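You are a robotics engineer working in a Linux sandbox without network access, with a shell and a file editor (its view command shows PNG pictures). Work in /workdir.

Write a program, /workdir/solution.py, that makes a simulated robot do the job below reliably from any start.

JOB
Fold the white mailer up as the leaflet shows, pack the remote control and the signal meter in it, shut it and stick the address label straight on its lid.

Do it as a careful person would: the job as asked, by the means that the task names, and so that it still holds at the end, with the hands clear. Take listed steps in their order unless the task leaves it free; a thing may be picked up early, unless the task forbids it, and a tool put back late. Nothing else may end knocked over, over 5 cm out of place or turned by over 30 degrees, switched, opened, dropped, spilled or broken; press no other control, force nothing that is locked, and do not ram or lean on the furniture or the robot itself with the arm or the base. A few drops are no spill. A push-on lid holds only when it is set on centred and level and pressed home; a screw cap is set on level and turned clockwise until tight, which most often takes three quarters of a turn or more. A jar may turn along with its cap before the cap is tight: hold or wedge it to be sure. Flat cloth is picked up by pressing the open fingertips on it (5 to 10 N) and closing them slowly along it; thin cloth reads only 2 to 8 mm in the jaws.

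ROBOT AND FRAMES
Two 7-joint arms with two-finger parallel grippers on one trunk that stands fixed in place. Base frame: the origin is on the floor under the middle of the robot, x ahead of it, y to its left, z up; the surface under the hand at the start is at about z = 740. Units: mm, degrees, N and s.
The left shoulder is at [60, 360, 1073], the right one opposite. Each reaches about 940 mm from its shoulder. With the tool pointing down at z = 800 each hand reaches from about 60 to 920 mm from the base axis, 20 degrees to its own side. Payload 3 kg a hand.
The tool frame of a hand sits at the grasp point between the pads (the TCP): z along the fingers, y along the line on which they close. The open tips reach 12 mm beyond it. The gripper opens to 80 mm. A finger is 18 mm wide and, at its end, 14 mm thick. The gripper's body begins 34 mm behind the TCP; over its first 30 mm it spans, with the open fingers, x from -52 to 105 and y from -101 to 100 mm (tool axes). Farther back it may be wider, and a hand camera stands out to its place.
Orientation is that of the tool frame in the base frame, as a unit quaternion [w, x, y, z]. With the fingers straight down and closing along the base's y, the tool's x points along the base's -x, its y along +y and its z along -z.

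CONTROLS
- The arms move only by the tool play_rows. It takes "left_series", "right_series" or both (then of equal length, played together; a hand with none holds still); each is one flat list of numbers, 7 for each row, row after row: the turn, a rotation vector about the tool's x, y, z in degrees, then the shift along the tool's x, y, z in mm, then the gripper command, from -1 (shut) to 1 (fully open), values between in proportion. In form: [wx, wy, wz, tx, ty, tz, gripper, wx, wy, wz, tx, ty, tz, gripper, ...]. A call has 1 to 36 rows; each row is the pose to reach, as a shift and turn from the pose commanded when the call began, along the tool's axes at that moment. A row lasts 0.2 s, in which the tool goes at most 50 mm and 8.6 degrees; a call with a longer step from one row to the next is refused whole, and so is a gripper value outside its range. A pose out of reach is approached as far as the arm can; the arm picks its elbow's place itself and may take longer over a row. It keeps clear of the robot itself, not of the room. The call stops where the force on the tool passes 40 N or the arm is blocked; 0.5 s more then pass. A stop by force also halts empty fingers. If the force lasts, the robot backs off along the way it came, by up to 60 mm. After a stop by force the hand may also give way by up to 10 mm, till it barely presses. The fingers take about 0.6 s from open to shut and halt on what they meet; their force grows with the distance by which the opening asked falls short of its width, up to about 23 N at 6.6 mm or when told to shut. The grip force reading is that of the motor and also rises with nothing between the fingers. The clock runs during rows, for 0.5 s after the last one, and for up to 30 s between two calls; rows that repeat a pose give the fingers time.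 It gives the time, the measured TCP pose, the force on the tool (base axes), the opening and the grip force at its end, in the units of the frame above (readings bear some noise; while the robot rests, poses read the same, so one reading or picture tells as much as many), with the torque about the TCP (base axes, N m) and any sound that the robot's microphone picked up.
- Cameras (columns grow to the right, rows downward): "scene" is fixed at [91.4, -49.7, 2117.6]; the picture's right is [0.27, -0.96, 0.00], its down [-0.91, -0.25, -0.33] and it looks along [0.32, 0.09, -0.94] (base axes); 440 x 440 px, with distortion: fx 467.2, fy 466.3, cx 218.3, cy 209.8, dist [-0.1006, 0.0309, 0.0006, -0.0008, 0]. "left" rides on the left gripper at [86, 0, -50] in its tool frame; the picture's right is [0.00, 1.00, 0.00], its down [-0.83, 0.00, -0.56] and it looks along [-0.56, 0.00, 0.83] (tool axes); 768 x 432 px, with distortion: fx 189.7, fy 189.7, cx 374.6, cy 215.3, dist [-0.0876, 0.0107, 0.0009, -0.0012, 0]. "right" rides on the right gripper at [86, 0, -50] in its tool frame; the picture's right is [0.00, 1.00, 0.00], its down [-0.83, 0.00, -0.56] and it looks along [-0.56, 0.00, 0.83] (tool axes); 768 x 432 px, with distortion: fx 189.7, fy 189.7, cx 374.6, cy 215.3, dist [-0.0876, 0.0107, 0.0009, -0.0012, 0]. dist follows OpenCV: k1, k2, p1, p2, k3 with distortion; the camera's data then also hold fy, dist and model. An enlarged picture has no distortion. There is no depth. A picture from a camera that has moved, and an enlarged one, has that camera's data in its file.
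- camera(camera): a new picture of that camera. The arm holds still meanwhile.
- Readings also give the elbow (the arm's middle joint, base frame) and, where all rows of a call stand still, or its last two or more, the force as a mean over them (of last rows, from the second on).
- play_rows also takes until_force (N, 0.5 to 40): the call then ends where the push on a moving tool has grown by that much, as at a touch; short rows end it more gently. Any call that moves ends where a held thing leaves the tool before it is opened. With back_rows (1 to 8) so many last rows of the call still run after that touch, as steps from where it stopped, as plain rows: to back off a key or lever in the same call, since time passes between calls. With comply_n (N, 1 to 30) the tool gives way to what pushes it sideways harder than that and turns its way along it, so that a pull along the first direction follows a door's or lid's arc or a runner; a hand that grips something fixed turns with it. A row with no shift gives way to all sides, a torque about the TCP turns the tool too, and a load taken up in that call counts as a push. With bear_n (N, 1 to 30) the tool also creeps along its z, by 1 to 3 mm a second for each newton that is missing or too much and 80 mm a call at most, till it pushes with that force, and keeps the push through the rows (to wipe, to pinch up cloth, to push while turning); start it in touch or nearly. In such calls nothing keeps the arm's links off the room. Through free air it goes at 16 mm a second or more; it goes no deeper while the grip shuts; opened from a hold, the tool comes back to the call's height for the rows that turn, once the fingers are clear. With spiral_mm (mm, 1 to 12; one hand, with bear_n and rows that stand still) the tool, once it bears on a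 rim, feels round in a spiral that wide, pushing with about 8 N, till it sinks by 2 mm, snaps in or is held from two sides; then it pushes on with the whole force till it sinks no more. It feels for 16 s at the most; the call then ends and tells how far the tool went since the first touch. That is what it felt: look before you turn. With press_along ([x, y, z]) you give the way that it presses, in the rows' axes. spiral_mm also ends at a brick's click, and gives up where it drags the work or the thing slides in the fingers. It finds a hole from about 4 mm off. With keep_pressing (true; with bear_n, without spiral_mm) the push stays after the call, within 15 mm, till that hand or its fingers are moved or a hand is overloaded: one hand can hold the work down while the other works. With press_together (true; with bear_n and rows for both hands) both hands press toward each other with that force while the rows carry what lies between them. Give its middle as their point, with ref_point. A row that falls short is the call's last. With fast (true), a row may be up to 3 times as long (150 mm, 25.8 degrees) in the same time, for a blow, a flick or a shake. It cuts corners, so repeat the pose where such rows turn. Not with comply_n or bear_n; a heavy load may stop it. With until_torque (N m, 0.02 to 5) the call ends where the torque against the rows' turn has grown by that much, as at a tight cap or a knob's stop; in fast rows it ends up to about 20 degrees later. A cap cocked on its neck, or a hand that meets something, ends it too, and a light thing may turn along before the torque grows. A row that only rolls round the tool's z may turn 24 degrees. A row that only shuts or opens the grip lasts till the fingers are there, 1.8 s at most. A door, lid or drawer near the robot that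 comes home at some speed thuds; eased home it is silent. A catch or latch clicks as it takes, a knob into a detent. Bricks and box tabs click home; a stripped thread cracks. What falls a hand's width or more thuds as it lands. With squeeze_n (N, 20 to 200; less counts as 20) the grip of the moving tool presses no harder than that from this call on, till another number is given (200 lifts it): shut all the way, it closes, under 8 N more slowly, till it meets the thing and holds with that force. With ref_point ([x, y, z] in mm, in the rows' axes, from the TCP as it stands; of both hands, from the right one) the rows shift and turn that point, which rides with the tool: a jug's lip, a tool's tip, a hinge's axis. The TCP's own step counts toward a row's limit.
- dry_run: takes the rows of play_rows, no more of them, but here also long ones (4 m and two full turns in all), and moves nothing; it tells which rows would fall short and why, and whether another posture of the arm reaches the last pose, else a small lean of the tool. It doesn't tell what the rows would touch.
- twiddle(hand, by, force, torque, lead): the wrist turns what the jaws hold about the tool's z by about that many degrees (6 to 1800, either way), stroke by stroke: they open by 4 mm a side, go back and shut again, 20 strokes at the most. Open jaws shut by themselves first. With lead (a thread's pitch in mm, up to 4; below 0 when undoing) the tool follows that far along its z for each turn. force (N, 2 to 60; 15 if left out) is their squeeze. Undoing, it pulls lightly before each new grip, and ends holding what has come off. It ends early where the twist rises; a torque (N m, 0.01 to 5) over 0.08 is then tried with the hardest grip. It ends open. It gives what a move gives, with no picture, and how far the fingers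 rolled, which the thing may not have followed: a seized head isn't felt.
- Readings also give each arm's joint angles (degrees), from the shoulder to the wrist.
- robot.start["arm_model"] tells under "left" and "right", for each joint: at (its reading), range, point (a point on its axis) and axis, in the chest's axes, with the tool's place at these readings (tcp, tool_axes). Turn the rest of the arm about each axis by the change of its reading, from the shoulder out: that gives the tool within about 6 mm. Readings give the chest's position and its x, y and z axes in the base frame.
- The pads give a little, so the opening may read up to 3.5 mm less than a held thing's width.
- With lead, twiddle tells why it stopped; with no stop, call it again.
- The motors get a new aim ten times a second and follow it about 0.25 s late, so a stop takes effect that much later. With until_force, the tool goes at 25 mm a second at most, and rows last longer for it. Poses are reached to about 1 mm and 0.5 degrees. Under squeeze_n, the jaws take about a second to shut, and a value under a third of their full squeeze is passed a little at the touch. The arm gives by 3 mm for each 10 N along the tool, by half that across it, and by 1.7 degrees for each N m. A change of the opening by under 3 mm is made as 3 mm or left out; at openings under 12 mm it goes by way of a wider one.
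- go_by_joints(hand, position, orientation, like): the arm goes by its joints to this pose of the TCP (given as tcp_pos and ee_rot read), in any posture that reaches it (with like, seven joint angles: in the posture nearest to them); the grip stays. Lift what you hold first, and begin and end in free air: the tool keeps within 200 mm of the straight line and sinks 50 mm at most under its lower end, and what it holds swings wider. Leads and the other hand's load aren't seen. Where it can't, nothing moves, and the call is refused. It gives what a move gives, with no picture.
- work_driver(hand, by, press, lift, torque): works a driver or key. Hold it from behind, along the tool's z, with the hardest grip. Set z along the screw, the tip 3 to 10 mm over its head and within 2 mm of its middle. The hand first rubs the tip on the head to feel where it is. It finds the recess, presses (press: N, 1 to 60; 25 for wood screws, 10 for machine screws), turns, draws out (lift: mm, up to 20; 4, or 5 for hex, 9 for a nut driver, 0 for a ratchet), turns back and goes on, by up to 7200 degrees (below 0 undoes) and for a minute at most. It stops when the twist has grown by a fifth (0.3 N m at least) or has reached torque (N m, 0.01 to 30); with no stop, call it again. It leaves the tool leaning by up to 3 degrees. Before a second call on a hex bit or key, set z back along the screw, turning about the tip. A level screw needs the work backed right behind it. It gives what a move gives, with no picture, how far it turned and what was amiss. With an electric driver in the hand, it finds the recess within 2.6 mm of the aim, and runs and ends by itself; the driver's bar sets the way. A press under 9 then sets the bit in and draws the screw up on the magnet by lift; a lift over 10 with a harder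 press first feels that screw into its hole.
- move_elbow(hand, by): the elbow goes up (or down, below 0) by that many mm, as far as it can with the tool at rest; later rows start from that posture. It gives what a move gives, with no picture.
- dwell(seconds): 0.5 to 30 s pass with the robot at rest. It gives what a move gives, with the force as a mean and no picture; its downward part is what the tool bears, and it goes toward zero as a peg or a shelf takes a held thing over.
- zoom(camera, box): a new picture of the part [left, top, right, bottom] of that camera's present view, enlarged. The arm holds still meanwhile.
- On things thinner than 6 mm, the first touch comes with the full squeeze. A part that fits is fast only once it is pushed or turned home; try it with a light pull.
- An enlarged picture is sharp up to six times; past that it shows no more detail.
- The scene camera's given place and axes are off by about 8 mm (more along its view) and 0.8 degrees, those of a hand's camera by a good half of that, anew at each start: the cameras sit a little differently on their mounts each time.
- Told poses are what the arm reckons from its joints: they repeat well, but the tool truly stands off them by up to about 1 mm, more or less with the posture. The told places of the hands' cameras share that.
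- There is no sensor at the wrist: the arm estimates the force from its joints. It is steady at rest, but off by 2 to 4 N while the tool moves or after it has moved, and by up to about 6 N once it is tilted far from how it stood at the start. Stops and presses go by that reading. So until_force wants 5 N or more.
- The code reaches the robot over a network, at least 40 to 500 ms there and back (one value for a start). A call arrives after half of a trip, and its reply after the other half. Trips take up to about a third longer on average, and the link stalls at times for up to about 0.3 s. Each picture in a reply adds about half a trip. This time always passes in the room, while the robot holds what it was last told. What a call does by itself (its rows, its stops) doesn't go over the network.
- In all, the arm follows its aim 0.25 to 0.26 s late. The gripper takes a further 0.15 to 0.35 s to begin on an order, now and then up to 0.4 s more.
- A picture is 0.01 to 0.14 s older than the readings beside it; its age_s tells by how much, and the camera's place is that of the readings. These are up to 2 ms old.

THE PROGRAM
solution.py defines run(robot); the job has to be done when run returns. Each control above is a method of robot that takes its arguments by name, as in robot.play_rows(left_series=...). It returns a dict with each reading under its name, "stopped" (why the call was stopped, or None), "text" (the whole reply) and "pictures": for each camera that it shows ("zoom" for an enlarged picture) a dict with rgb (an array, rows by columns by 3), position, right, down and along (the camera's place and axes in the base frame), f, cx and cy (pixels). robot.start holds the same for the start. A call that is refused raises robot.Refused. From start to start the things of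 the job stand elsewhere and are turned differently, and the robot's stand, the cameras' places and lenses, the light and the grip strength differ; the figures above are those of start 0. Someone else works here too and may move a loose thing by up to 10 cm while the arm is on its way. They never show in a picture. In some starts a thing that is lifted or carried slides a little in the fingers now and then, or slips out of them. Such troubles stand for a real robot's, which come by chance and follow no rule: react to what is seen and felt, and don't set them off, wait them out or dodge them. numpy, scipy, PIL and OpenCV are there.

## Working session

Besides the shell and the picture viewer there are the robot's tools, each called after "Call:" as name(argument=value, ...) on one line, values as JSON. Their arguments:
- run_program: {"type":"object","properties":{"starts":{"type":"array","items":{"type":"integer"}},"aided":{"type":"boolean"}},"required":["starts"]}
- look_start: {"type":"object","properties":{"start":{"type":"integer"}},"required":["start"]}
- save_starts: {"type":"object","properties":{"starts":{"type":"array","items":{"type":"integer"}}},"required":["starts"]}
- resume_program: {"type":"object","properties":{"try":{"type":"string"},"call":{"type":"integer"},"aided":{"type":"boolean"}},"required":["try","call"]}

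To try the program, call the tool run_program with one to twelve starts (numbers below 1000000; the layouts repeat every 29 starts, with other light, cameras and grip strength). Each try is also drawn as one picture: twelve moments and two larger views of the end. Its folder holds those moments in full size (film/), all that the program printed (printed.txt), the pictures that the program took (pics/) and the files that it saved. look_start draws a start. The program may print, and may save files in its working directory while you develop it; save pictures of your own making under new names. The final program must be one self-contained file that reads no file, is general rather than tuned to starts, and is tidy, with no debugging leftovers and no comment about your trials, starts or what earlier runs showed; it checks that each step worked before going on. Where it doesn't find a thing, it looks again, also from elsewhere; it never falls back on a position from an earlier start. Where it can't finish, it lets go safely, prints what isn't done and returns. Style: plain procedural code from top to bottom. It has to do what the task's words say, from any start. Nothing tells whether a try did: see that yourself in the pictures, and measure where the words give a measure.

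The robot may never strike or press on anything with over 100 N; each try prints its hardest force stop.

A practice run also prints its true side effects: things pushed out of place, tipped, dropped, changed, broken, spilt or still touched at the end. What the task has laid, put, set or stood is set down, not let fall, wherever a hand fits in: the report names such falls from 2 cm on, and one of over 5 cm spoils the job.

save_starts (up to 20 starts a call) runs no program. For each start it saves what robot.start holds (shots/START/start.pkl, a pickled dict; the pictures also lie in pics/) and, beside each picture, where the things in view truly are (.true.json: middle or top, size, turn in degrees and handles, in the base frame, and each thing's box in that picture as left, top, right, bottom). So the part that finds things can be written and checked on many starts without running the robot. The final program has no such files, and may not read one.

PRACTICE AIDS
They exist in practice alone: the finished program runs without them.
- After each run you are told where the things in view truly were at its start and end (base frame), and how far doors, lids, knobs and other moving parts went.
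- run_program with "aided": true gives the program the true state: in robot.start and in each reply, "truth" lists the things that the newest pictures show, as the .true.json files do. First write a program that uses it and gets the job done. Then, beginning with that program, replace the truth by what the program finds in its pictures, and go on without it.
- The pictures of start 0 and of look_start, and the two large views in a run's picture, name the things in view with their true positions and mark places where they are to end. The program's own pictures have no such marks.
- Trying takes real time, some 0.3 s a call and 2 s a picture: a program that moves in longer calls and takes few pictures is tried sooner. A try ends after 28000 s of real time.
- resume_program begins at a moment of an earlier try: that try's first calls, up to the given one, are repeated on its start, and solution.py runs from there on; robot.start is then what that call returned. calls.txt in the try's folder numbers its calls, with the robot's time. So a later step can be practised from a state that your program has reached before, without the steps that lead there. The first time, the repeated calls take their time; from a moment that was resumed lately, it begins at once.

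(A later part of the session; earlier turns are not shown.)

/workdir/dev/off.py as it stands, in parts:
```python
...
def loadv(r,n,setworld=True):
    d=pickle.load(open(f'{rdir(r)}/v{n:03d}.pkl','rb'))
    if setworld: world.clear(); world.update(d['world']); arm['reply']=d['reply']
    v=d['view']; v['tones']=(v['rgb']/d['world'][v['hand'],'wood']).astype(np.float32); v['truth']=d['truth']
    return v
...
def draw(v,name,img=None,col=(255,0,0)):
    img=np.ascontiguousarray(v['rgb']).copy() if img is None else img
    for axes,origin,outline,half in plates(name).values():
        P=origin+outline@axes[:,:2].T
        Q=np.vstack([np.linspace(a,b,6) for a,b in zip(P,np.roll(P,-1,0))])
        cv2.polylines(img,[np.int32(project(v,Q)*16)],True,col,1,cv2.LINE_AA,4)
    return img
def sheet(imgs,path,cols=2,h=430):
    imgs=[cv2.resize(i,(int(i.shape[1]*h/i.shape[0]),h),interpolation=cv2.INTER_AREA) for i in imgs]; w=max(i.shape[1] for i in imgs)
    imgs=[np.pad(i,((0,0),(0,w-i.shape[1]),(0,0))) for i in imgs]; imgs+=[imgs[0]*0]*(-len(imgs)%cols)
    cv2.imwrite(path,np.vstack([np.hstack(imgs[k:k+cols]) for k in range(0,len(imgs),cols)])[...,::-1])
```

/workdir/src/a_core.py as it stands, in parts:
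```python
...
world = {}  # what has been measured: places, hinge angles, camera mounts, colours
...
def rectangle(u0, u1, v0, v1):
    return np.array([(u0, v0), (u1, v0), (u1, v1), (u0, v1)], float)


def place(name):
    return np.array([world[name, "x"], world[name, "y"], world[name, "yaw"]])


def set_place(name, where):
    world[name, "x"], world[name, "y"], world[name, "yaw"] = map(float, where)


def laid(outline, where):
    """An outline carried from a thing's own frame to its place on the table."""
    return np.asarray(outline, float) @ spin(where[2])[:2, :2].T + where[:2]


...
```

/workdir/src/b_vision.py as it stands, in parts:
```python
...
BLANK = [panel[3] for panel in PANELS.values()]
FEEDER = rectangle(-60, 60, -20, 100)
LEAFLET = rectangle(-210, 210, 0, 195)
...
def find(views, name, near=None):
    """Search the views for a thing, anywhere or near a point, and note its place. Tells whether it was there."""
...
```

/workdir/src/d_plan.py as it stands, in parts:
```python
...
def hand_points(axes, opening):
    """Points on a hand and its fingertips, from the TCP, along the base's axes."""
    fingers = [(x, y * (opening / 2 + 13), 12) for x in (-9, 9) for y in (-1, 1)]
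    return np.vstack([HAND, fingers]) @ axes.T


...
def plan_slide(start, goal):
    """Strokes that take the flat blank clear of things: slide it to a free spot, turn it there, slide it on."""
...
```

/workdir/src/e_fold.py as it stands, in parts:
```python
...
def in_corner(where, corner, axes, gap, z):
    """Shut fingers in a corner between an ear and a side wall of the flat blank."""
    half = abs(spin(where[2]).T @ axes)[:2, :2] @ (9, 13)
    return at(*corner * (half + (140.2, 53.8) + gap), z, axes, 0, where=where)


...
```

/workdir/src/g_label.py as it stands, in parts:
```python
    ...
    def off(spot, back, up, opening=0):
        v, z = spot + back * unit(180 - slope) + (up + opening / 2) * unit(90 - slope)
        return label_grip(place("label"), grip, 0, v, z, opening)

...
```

```bash
cd /workdir; cat dev/L; dev/L 104_start86 "step 10" "END" 210
```

```text
#!/bin/bash
# L run [from-pattern] [to-pattern] [width]
f=$(ls -d /workdir/runs/$1 /workdir/runs/$1_* 2>/dev/null | head -1)/log.txt
sed -n "/${2:-.}/,/${3:-END cpu}/p" $f | grep -v "\] zoom\|\] camera\|== find\|bring_hands\|work_place\|rise:" | sed 's/ play / /; s/\[ */[/g; s/  */ /g; s/\. / /g; s/\.\]/]/g; s/ \]/]/g; s/ [0-9]*s\]/]/' | cut -c1-${4:-200}
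[412] #### step 10 packing the meter
[417] == relocate cpu 0.8 meter moved 6.6 [720.1 380.8 49.7] meter err uv[1.3 -0.3] yaw -1.3 (age 0)
[418] pick_up:1427 | l [-342.7 279.6 75.6] F[-0.6 -0.4 -2.2] w80.0 q[-6 38 4 101 -4 41 -130] 
[420] == relocate cpu 0.8 meter moved 2.0 [720.4 381.6 48.6] meter err uv[2.2 -0.1] yaw -2.4 (age 0)
[421] pick_up:1436 | l [-343.5 279.5 31.8] F[-1.2 0.2 -3.4] w72.0 q[-6 43 4 100 -5 37 -131] 
[422] pick_up:1437 | l [-343.1 280 6.4] F[-0.2 0.9 -2.3] w72.0 q[-4 46 3 99 -3 35 -131] 
[423] pick_up:1439 | l [-343 280 6.4] F[-0.2 0.5 -1.7] w49.8 q[-5 46 3 99 -3 35 -131] 
[424] carry:1447 | l [-342.6 280 39.2] F[1.4 1.4 -3.9] w49.8 q[-5 42 3 100 -3 38 -131] meter@[-340.4 278.5 41]142
[425] carry:1447 | l [-343.3 279.9 135] F[0.1 2.2 -3.5] w49.8 q[-6 32 4 102 -3 46 -132] meter@[-341.4 278.5 137]142
[426] carry:1447 | l [-114.8 93.5 135.4] F[0 -1.1 -4] w12.6 q[14 10 9 138 -4 30 -78] thud STOP row 16 (left hand): the held thing left the tool; the comma meter@[-134.8 121.4 8]169
[426] TROUBLE the meter slipped out of the fingers achieve:1813 <lambda>:1847 pack:1505 carry:1450
[427] recover:1798 | l [-114.6 93.4 135.6] F[-0.4 -0.6 -3.6] w37.0 q[14 10 9 138 -4 30 -78] 
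[428] lift_off:228 | l [-115 93 187.6] F[-0.1 -0.1 -1.6] w37.0 q[14 4 10 136 -2 38 -80] 
[433] == fit_box cpu 0.3 [430.8 47.1 -91.6] share 0.98 box err uv[-0.2 1.8] yaw 0.4 (age 0) front=92 back=90 lid=-80/-79 tuck=67/64 lw=92/90 lfe=90 lbe=90/89 lo=90/90 lt=90/94 li=90/86 rw=92/90 rfe=90 rbe=90/89
[435] == lies_inside cpu 0.0 False
[439] == relocate cpu 0.7 meter moved inf [720.4 381.6 48.6] meter err uv[235.4 -114.4] yaw -28.4 (age 0)
[445] go_b pick_up:1426 | l [-132.6 121.2 200.3] F[0.4 -1.2 -2.6] w80.0 q[33 6 -12 130 2 44 99] 
[446] pick_up:1427 | l [-132.6 121.4 74.7] F[1.1 0.5 -2.4] w80.0 q[31 22 -10 131 8 28 95] 
[447] == relocate cpu 0.7 meter moved inf [556 176 80] meter err uv[-1.9 -0.4] yaw 3.0 (age 0)
[454] go_b pick_up:1426 | l [-132.2 121.3 200.5] F[0.4 0.9 -3.3] w80.0 q[29 6 -9 130 1 44 100] 
[455] pick_up:1427 | l [-132.7 121.7 75.4] F[-1.1 0.7 -1.8] w80.0 q[31 22 -10 131 8 28 94] 
[456] == relocate cpu 0.6 meter moved inf [556 176 80] meter err uv[-1.9 -0.4] yaw 3.0 (age 0)
[463] go_b pick_up:1426 | l [-132.6 121.5 199.9] F[-0.9 -0 -3.9] w80.0 q[30 6 -10 130 1 44 100] 
[464] pick_up:1427 | l [-132.4 121.8 74.8] F[-2.2 0.2 -1.6] w80.0 q[32 22 -11 131 8 28 94] 
[465] == relocate cpu 0.7 meter moved inf [556 176 80] meter err uv[-1.9 -0.4] yaw 3.0 (age 0)
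[472] go_b pick_up:1426 | l [-132.4 121.4 199.8] F[-1.1 1.3 -2.9] w80.0 q[32 6 -12 130 2 44 99] 
[473] pick_up:1427 | l [-132.8 121 75.5] F[1.6 1.3 -1.6] w80.0 q[30 22 -9 131 7 28 95] 
[474] == relocate cpu 0.6 meter moved inf [556 176 80] meter err uv[-1.9 -0.4] yaw 3.0 (age 0)
[480] TROUBLE the meter does not lie still achieve:1813 <lambda>:1847 pack:1499 pick_up:1434
[485] == fit_box cpu 0.2 [430.7 46.8 -91.7] share 0.99 box err uv[0.2 1.7] yaw 0.3 (age 0) front=92 back=90 lid=-80/-79 tuck=67/64 lw=92/90 lfe=90 lbe=90/89 lo=90/90 lt=90/94 li=90/86 rw=92/90 rfe=90 rbe=90/89 
[487] == lies_inside cpu 0.0 False
[492] == relocate cpu 0.7 meter moved 3.4 [556.5 176.6 77.5] meter err uv[-1.2 -0.8] yaw 0.5 (age 0)
[493] go_b pick_up:1426 | l [-133.2 122.2 200.2] F[-1.6 0.4 -1.3] w80.0 q[33 6 -13 130 2 44 96] 
[494] pick_up:1427 | l [-133.4 122.4 75.2] F[-0.9 1.1 -1.9] w80.0 q[31 22 -10 131 8 28 92] 
[495] == relocate cpu 0.7 meter moved inf [556.5 176.6 77.5] meter err uv[-1.2 -0.8] yaw 0.5 (age 0)
[502] go_b pick_up:1426 | l [-133 122.2 199.9] F[-0.6 -0.2 -3.2] w80.0 q[32 6 -12 130 2 44 99] 
[503] pick_up:1427 | l [-132.2 121.8 75.4] F[-1 2.3 -0.5] w80.0 q[30 22 -9 131 7 27 95] 
[504] == relocate cpu 0.7 meter moved inf [556 176 80] meter err uv[-1.9 -0.4] yaw 3.0 (age 0)
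[511] go_b pick_up:1426 | l [-132.8 121.4 199.8] F[0.1 -0.5 -2.7] w80.0 q[32 6 -12 130 2 44 99] 
[512] pick_up:1427 | l [-133.1 121.8 74.7] F[0.4 -1.5 -4] w80.0 q[30 22 -9 131 7 28 95] 
[513] == relocate cpu 0.6 meter moved inf [556 176 80] meter err uv[-1.9 -0.4] yaw 3.0 (age 0)
[520] go_b pick_up:1426 | l [-132.9 121.3 200.1] F[-0.2 1.8 -2.3] w80.0 q[32 6 -12 130 2 44 99] 
[521] pick_up:1427 | l [-132.7 121.7 74.7] F[-0.2 -1.3 -1.3] w80.0 q[30 22 -9 131 7 28 95] 
[522] == relocate cpu 0.6 meter moved inf [556 176 80] meter err uv[-1.9 -0.4] yaw 3.0 (age 0)
[528] TROUBLE the meter does not lie still achieve:1813 <lambda>:1847 pack:1499 pick_up:1434
[533] == fit_box cpu 0.3 [430.7 46.7 -91.6] share 0.98 box err uv[0.3 1.7] yaw 0.4 (age 0) front=92 back=90 lid=-80/-79 tuck=67/64 lw=92/90 lfe=90 lbe=90/89 lo=90/90 lt=90/94 li=90/86 rw=92/90 rfe=90 rbe=90/89 
[535] == lies_inside cpu 0.0 False
[540] == relocate cpu 0.7 meter moved 3.2 [556.3 176.6 77.5] meter err uv[-1.3 -0.6] yaw 0.5 (age 0)
[541] go_b pick_up:1426 | l [-133.6 122.1 199.9] F[0.3 0.7 -3.4] w80.0 q[27 6 -6 130 1 44 97] 
[542] pick_up:1427 | l [-133.6 121.5 75.1] F[-0.5 0.7 -3] w80.0 q[31 22 -10 131 8 28 92] 
[543] == relocate cpu 0.6 meter moved inf [556.3 176.6 77.5] meter err uv[-1.3 -0.6] yaw 0.5 (age 0)
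[550] go_b pick_up:1426 | l [-133.3 121.9 200.4] F[-0 0.2 -3.4] w80.0 q[32 6 -12 130 2 44 99] 
[551] pick_up:1427 | l [-132.3 121.7 75.3] F[-1.6 1.8 -4.1] w80.0 q[30 22 -9 131 7 27 96] 
[552] == relocate cpu 0.6 meter moved inf [556 176 80] meter err uv[-1.9 -0.4] yaw 3.0 (age 0)
[559] go_b pick_up:1426 | l [-132.7 122.1 200.1] F[1.1 0.3 -1.1] w80.0 q[31 6 -10 130 1 44 99] 
[560] pick_up:1427 | l [-132.3 121.4 74.9] F[1.2 -1.4 -2.8] w80.0 q[32 22 -11 131 8 28 94] 
[561] == relocate cpu 0.6 meter moved inf [556 176 80] meter err uv[-1.9 -0.4] yaw 3.0 (age 0)
[568] go_b pick_up:1426 | l [-132.8 121.8 199.9] F[-1.4 -0 -4.1] w80.0 q[31 6 -10 130 2 44 99] 
[569] pick_up:1427 | l [-133.2 121.4 74.8] F[-1 1 -0.9] w80.0 q[32 22 -11 131 9 28 94] 
[570] == relocate cpu 0.7 meter moved inf [556 176 80] meter err uv[-1.9 -0.4] yaw 3.0 (age 0)
[576] TROUBLE the meter does not lie still achieve:1813 <lambda>:1847 pack:1499 pick_up:1434
[581] == fit_box cpu 0.3 [430.5 46.9 -91.6] share 0.99 box err uv[0 1.5] yaw 0.4 (age 0) front=92 back=90 lid=-80/-79 tuck=67/64 lw=92/90 lfe=90 lbe=90/89 lo=90/90 lt=90/94 li=90/86 rw=92/90 rfe=90 rbe=90/89 ro
[583] == lies_inside cpu 0.0 False
[583] TROUBLE packing the meter failed run:1875 fill_box:1847 achieve:2046 achieve:1819
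[583] END cpu 61.084386862
```

```bash
cd /workdir; grep -n "label@" runs/104_start78/log.txt | cut -c1-220 | head -20; grep "relocate.*label\|survey cpu" runs/104_start78/log.txt | cut -c1-500
```

```text
1:[1 2s] play survey:841 | l [506.7 229.6 318.2] F[-1.6  0.1  0. ] w80.2 q[  4  -5  11 122   4  77  13] | r [ 506.4 -169.7  318.6] F[-0.4  1.   0.6] w80.2 q[ 24  -2  -3 119   6  77  19]   box@[468.  93.   1.]58 remote@[5
90:[69 162s] play slide_blank:1095 | l [-126.4  186.1    1.8] F[-2.4 -1.8  1. ] w0.0 q[  6  20   2 160 -37   1  45] | r [ 71.3 -96.4   3.9] F[ 3.  10.   1.3] w0.0 q[ 32  30   2 132  -4  18 -99]   box@[-22.   23.9   2. ]-
91:[70 170s] play slide_blank:1095 | l [-20.5 178.8   2.4] F[-0.2  7.8  1.9] w0.0 q[ -1  27  14 142 -30  14  41] | r [ -41.5 -128.6    3.2] F[ 2.8 -6.1  7. ] w0.0 q[ 43  23   1 148  -2   8 -89]   box@[-19.5   7.8   2. ]-
661:[573 1300s] play persist:176 | r [ 113.7 -384.1   85.8] F[-0.4  1.7 -0.5] w0.4 q[-28  16  29 144  96  30 -60]   label@[ 126.6 -362.    86. ]-30t5
662:[574 1303s] play persist:176 | r [ 111.  -388.2  128.8] F[ 0.8  2.6 -1.9] w0.4 q[-28   7  29 147  90  34 -51]   label@[ 119.9 -375.1  109. ]-30t49
663:[575 1306s] play take_label:1718 | r [ 106.9 -396.6  239.5] F[-0.9  2.2 -2.7] w0.4 q[-29 -13  26 150  76  46 -30]   label@[ 115.  -383.2  220. ]-30t49
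664:[576 1308s] go_b take_label:1719 | r [   0.3 -119.8  169.8] F[ 0.4  1.2 -0.1] w0.4 q[  7   3  30 145  89  32 -41]   label@[   1.  -103.6  150. ]0t49
670:[581 1316s] play lay_label:1753 | r [ 21.4   3.9 184.4] F[-0.9  1.2 -1.9] w0.4 q[ 16  16  34 128  82  20 -28]   label@[ 22.4  18.9 164. ]0t51
671:[582 1318s] play lay_label:1754 | r [ 21.2   3.8 114.5] F[-0.3  2.1  0.3] w0.4 q[ 16  27  34 124  93  16 -44]   label@[22.4 18.9 95. ]0t50
672:[583 1322s] play lay_label:1755 | r [ 22.1 -21.4  73.8] F[-0.6  1.6  1.2] w0.4 q[ 15  31  32 125 100  17 -56]   label@[23.7  3.9 74. ]0t6
676:[587 1334s] play lay_label:1759 | r [ 22.  -71.8  77.8] F[-0.4  1.6 -1.5] w12.5 q[ 11  26  31 132 100  21 -58]   label@[22.8 -1.1 62. ]0t4
678:[589 1338s] play lay_label:1761 | l [22.1 24.5 80.6] F[ 2.7  1.5 -0.9] w20.5 q[  41   15  -20  145   90   46 -150]   label@[22.8 -1.1 60. ]0t3
[18 26s] == survey cpu 9.9 edge 244.0 ends (np.float64(-528.0), np.float64(664.0)) leaflet [712.  32. -90.] box [467.1  93.   57.2] box err uv[-0.5  0.7] yaw -0.8 (age 0); remote [536. 316.  20.] remote err uv[1.4 3.7] yaw -1.0 (age 0); meter [608. 448.  30.] meter err uv[-1.3 -2.7] yaw 5.0 (age 0); label [ 556. -248.  -55.] label err uv[ 0.4 -2.8] yaw -1.0 (age 0)
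[563 1275s] == relocate cpu 1.2 label moved 50.6 [ 540.6 -269.4  -30.8] label err uv[-1.1  1.2] yaw -0.8 (age 0)
[568 1281s] == relocate cpu 1.0 label moved 0.1 [ 540.6 -269.4  -30.8] label err uv[-1.2  1.1] yaw -0.8 (age 0)
```

```bash
cd /workdir; dev/L 104_start78 "step 1 " "step 2" 330 | sed 's/ q\[[^]]*\]//g' | head -60; grep work_place runs/104_start78/log.txt | head
```

```text
[18] #### step 1 raising the front wall
[23] == relocate cpu 0.8 remote moved 3.4 [535.7 318.5 20.9] remote err uv[0.8 1.3] yaw -0.1 (age 0)
[24] pick_up:1427 | l [226.4 65.1 74.4] F[-1.8 -1.1 3.4] w80.2 
[26] == relocate cpu 0.6 remote moved 7.6 [542.8 321.2 20.9] remote err uv[-6.8 1.3] yaw -0.1 (age 0)
[27] pick_up:1436 | l [232.9 59.9 32.6] F[0 -0.2 1.5] w61.9 
[28] pick_up:1437 | l [232.8 60 6.2] F[-0.3 -1 1.1] w61.9 
[29] pick_up:1439 | l [232.7 60 6.3] F[-0.3 -1 1.1] w39.1 box@[-1.2 -1.8 2]-0
[30] carry:1447 | l [232.8 60.1 39.3] F[-1.4 -0.4 -0.3] w39.1 remote@[227.8 63.8 41]144
[31] carry:1447 | l [257 212.3 129.6] F[-0.9 -1.2 1.4] w39.1 remote@[252 216.3 131]144
[32] set_down:1454 | l [256.8 211.8 39.7] F[-1.2 0.3 0.2] w39.1 remote@[251.1 215.8 41]144
[33] set_down:1455 | l [256.9 211.7 6.2] F[-1.8 1.1 2.2] w39.1 STOP row 12 (left hand): changed by as much as was asked; the co remote@[251.7 214.9 8]144
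[34] set_down:1457 | l [257 211.8 6.1] F[-1.7 1.2 2.3] w55.5 
[35] set_down:1458 | l [256.9 213 65.8] F[-0 0.2 0.3] w55.5 
[41] == fit_box cpu 0.3 [467 90.9 56.8] share 0.97 box err uv[-0.6 0.8] yaw -0.2 (age 0) 
[45] feel_table:211 | l [160.9 73.7 39.9] F[-1.3 -0.2 1.8] w0.0 | r [-161.2 -73 40.6] F[-0.2 2 0.7] w0.0 
[46] feel_table:211 | l [161.3 73.7 5.8] F[0.2 -1.2 4.3] w0.0 | r [-160.6 -73.3 5.7] F[0.6 1 2.1] w0.0 
[47] feel_table:212 | l [161.2 73.8 0.4] F[-0.9 -0 8.5] w0.0 | r [-160.9 -73.3 0.1] F[0.1 -0.2 4.3] w0.0 
[48] feel_table:216 | l [161.3 74 3.4] F[0 -0.2 2.7] w0.0 | r [-161.2 -73.2 3.4] F[1.3 0.4 -0.3] w0.0 
[49] slide_blank:1094 | l [158.5 70.1 2.1] F[0 -0.6 1.2] w0.0 | r [-158.7 -70.6 1.6] F[1.3 1 1.4] w0.0 
[50] slide_blank:1095 | l [115.5 -53.5 3.5] F[6.6 0 2.8] w0.0 | r [-228 -10.5 0.5] F[-9 1.5 -3.4] w0.0 rbe=2 box@[-51.5 -25.3 2]-36
[51] slide_blank:1095 | l [13.1 -127.6 3.2] F[-1.1 1.9 3.8] w0.0 | r [-202.6 105.6 2.3] F[-1 0.6 0] w0.0 rbe=0 box@[-73.4 -26.6 2]-66
[52] slide_blank:1095 | l [13.5 -127.6 3.2] F[-0.9 1.9 3.9] w0.0 | r [-161.9 168.5 2] F[-0.4 0.9 0] w0.0 box@[-52.5 -12.9 2]-76
[53] slide_blank:1096 | l [17 -130.5 60.4] F[-0.4 0.8 1.3] w0.0 | r [-165.8 170.5 59.7] F[1.9 0.8 0.2] w0.0 box@[-51.4 -14.5 2]-76
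[60] == fit_box cpu 0.3 [448.7 40.2 -19.5] share 0.97 box err uv[-2.2 -0.6] yaw -0.5 (age 0) 
[64] feel_table:211 | l [-157.5 74.1 40.1] F[0.1 0.1 1.6] w0.0 | r [159.5 -74.6 39.4] F[0.4 0.8 0.3] w0.0 
[65] feel_table:211 | l [-157.7 73.8 6] F[-0.5 0.1 2.1] w0.0 | r [158.8 -74.2 6] F[-0.4 0.2 0.9] w0.0 
[66] feel_table:212 | l [-157.6 74.2 0.4] F[-1 0.3 5.7] w0.0 | r [158.8 -74 0.1] F[-0.3 0.5 3.8] w0.0 
[67] feel_table:216 | l [-157.7 74.1 3.2] F[-0.3 -0.7 0.3] w0.0 | r [158.8 -74.6 3] F[-0.7 0.9 0] w0.0 
[68] slide_blank:1094 | l [-155.2 71.4 2.1] F[-0.6 -0.4 0.7] w0.0 | r [156.3 -71.9 1.5] F[-0.3 -0.1 -0.3] w0.0 
[69] slide_blank:1095 | l [-126.4 186.1 1.8] F[-2.4 -1.8 1] w0.0 | r [71.3 -96.4 3.9] F[3 10 1.3] w0.0 box@[-22 23.9 2]-11 label@[191.8 -258.9 75]-14
[70] slide_blank:1095 | l [-20.5 178.8 2.4] F[-0.2 7.8 1.9] w0.0 | r [-41.5 -128.6 3.2] F[2.8 -6.1 7] w0.0 box@[-19.5 7.8 2]-45 label@[190.9 -262.4 75]-10
[71] slide_blank:1095 | l [-9.7 161.6 2.2] F[-0.3 1.2 1.6] w0.0 | r [-60.1 -124.5 3.1] F[-0.7 2.7 -0.6] w0.0 STOP row 7 (right hand): passed its limit at 40 N box@[-16.6 -9.2 2]-47
[71] TROUBLE a move was stopped: stopped in row 7 (right hand): the force on the tool passed its limit at 40 N (the readings are from after the stop); the commanded pose is now the measured one make_ready:1149 slide_blank:1095 move:162
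[72] lift_off:228 | r [-58.7 -124.2 188.3] F[-1.3 0.7 0.3] w0.0 
[73] lift_off:228 | l [-9.7 161.8 188.5] F[0.7 -0.3 0.5] w0.0 lw=-3 box@[-14.2 13.9 105]-41t32
[78] == fit_box cpu 0.3 [482.5 29.5 -30.3] share 0.08 box err uv[58 14.3] yaw 34.7 (age 0) 
[88] == fit_box cpu 0.3 [444 76.9 -65.1] share 0.96 box err uv[-1.2 -0.5] yaw -0.1 (age 0) 
[92] feel_table:211 | l [-160.9 73 40] F[2.3 -0.6 3.3] w0.0 | r [160.7 -72.2 40.1] F[-1.9 0.8 0.3] w0.0 
[93] feel_table:211 | l [-160.9 72.4 6.1] F[0.1 -0.4 2.1] w0.0 | r [160.8 -72.4 6.8] F[-0.3 -0.6 0.6] w0.0 
[94] feel_table:212 | l [-161 72.6 0.3] F[0.4 -0.6 4.4] w0.0 | r [160.8 -72.2 0.3] F[-0.3 -2.4 4.1] w0.0 
[95] feel_table:216 | l [-160.9 72.6 3.3] F[-0.4 -0.5 0.2] w0.0 | r [161 -72.3 3.2] F[-2 -1 0.8] w0.0 
[96] slide_blank:1094 | l [-158.4 69.6 1.9] F[-1.1 -0 1] w0.0 | r [158.1 -69.5 1.6] F[-1.5 -0.8 1.8] w0.0 
[97] slide_blank:1095 | l [-96.5 86.9 1.8] F[-2.1 2 1.2] w0.0 | r [142.9 -157.6 1.7] F[1.8 -2 0.9] w0.0 box@[26.1 -26.5 2]-19
[98] slide_blank:1095 | l [-79.7 94.5 2.4] F[-1.9 1.6 1.9] w0.0 | r [149 -156.9 1.6] F[1.4 -3.1 0.9] w0.0 box@[38.6 -23.5 2]-22
[99] slide_blank:1096 | l [-81 97.3 60.2] F[1.4 -1 1.6] w0.0 | r [149.5 -160.4 60.6] F[-2 0.2 -0.7] w0.0 
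[106] == fit_box cpu 0.3 [439 32.7 -87.5] share 0.96 box err uv[-0.7 0.1] yaw -0.5 (age 0) 
[110] hold_down:1179 | l [-16.5 30 42.6] F[-1.3 0.7 2] w80.2 
[111] hold_down:1179 | l [-16.6 30.2 11.9] F[-1.1 3 1.6] w80.2 
[112] hold_down:1179 | l [-16.5 30.1 6.4] F[-1 3.3 1.8] w80.2 
[113] bear:223 | l [-16.5 30.1 5.9] F[-2.7 -2.7 27.6] w80.2 
[114] bear:223 | l [-16.5 30.1 5.9] F[-1.7 2.5 29] w80.2 
[115] feel_table:211 | r [16.8 -129.7 42.5] F[-1.7 -0.3 0] w0.0 
[116] feel_table:211 | r [16.4 -129.7 9.4] F[-0.1 -0.1 0.3] w0.0 
[117] feel_table:212 | r [16.1 -130 3.4] F[-1.6 0.5 5.7] w0.0 
[118] feel_table:216 | r [16 -130.2 6.7] F[-1.5 -0.8 0.7] w0.0 
[119] pry_up:1196 | r [16.4 -126.1 4.6] F[-1.8 -1 0.7] w0.0 
[120] edge_on:199 | r [16.5 -124.1 4.6] F[-2.3 -1.1 -1.1] w0.0 
[121] edge_on:199 | r [15.8 -123.6 4.3] F[-1.7 -2.6 1] w0.0 
[122] edge_on:199 | r [15.9 -123.3 4.3] F[-3.8 -5 -0.2] w0.0 
[123] edge_on:199 | r [15.8 -123.1 4.1] F[-1.6 -10.1 3.8] w0.0 
[18 26s] == work_place cpu 2.2 front [467.1  93.   57.2] -> [430.  32. -90.]
[41 82s] == work_place cpu 2.0 front [467.   90.9  56.8] -> [430.  32. -90.]
[60 134s] == work_place cpu 2.0 front [448.7  40.2 -19.5] -> [430.  32. -90.]
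[88 199s] == work_place cpu 1.7 front [444.   76.9 -65.1] -> [430.  32. -90.]
[106 239s] == work_place cpu 0.4 front [439.   32.7 -87.5] -> [439.   32.7 -87.5]
[146 319s] == work_place cpu 1.7 flaps [436.2  33.4 -87.1] -> [326.  96. -90.]
[161 350s] == work_place cpu 0.6 flaps [325.4  95.8 -90.5] -> [325.4  95.8 -90.5]
[196 424s] == work_place cpu 0.5 flaps [324.8  94.2 -90.3] -> [324.8  94.2 -90.3]
[224 480s] == work_place cpu 1.3 ears [323.1  95.4 -90. ] -> [454. 136. -90.]
[239 512s] == work_place cpu 0.7 ears [453.6 135.5 -90.6] -> [453.6 135.5 -90.6]
```

```bash
cd /workdir; cat > /tmp/a.py <<'EOF'
exec(open('/workdir/dev/off.py').read())
ims=[]
for n in (447,492):
    v=loadv('104_start86',n); ims.append(draw(v,'meter'))
    print(find([v],'meter',place('meter')),world['meter','score'])
sheet(ims,'/tmp/a.png',2)
EOF
python /tmp/a.py
```

```text
False 0.043297276
True 0.29402888
```

View /tmp/a.png

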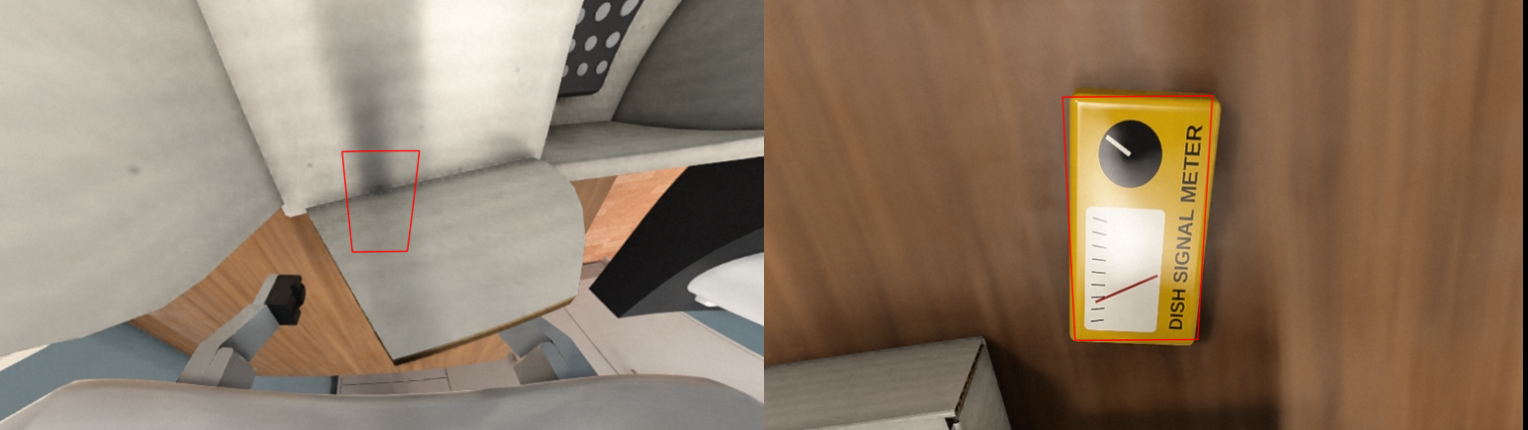

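```bash
cd /workdir; cat > /tmp/a.py <<'EOF'
exec(open('/workdir/dev/off.py').read())
v=loadv('104_start78',60); set_place('box',(448.7,40.2,-19.5))
plan=plan_slide(place('box'),np.array([430,32,-90.]))
print(len(plan),[ (len(p),p[0],p[-1]) for g,p in plan], place('label'),place('leaflet'))
grips,path=plan[0]
ims=[]
def px(P): P=np.asarray(P)[...,:2]; return np.int32(np.stack([450-P[...,1],800-P[...,0]],-1)*0.6)
for w in [path[i] for i in np.linspace(0,len(path)-1,6).astype(int)]:
    im=np.full((390,540,3),255,np.uint8)
    for o in BLANK: cv2.polylines(im,[px(laid(o,w))],True,(0,0,0))
    cv2.polylines(im,[px(laid(FEEDER,place('label')))],True,(255,0,0)); cv2.polylines(im,[px(laid(rectangle(-30,30,-42,42),place('label')))],True,(255,0,0)); cv2.polylines(im,[px(laid(LEAFLET,place('leaflet')))],True,(0,0,255))
    for h,g in grips.items():
        pose=in_corner(w,*g,2,0)
        for p in pose[0]+hand_points(pose[1],0): cv2.circle(im,tuple(px(p).tolist()),2,(0,150,0),-1)
    cv2.putText(im,str(np.round(w)),(5,380),0,0.5,(0,0,0)); ims.append(im)
sheet(ims,'/tmp/a.png',3,390)
EOF
python /tmp/a.py; ls runs/104_start78/film | head -20; grep -n "^\[6[4-9] \|^\[7[0-3] " runs/104_start78/log.txt | grep -o "^[0-9]*:\[[0-9]* [0-9]*s\]\|q\[[^]]*\]" | paste - - -
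```

```text
1 [(35, array([448.7,  40.2, -19.5]), array([430.,  32., -90.]))] [ 556. -248.  -55.] [712.  32. -90.]
00_0s.png
01_45s.png
02_94s.png
03_141s.png
04_228s.png
05_320s.png
06_496s.png
07_686s.png
08_853s.png
09_998s.png
10_1233s.png
11_1409s.png
85:[64 148s]	q[ 15   9  16 166 -23   6  54]	q[  27   32    1  119   -1   29 -106]
86:[65 149s]	q[ 29  18  -1 163 -34   0  62]	q[  27   37    1  117   -2   26 -106]
87:[66 151s]	q[ 31  19  -3 162 -34  -2  63]	q[  27   38    1  117   -2   25 -106]
88:[67 152s]	q[ 30  18  -2 163 -34  -1  63]	q[  27   37    1  117   -2   26 -106]
89:[68 154s]	q[ 30  19  -2 162 -34  -1  63]	q[  27   38    1  117   -2   25 -105]
90:[69 162s]	q[  6  20   2 160 -37   1  45]	q[ 32  30   2 132  -4  18 -99]
91:[70 170s]	q[ -1  27  14 142 -30  14  41]	q[ 43  23   1 148  -2   8 -89]
92:[71 172s]	q[  1  28  15 140 -29  15  43]	q[ 45  23   1 149  -2   8 -87]
93:[71 172s]	94:[72 176s]	q[ 42  -9   4 151   1  38 -90]
95:[73 179s]	q[-10  -3  31 143   2  40  20]	
```

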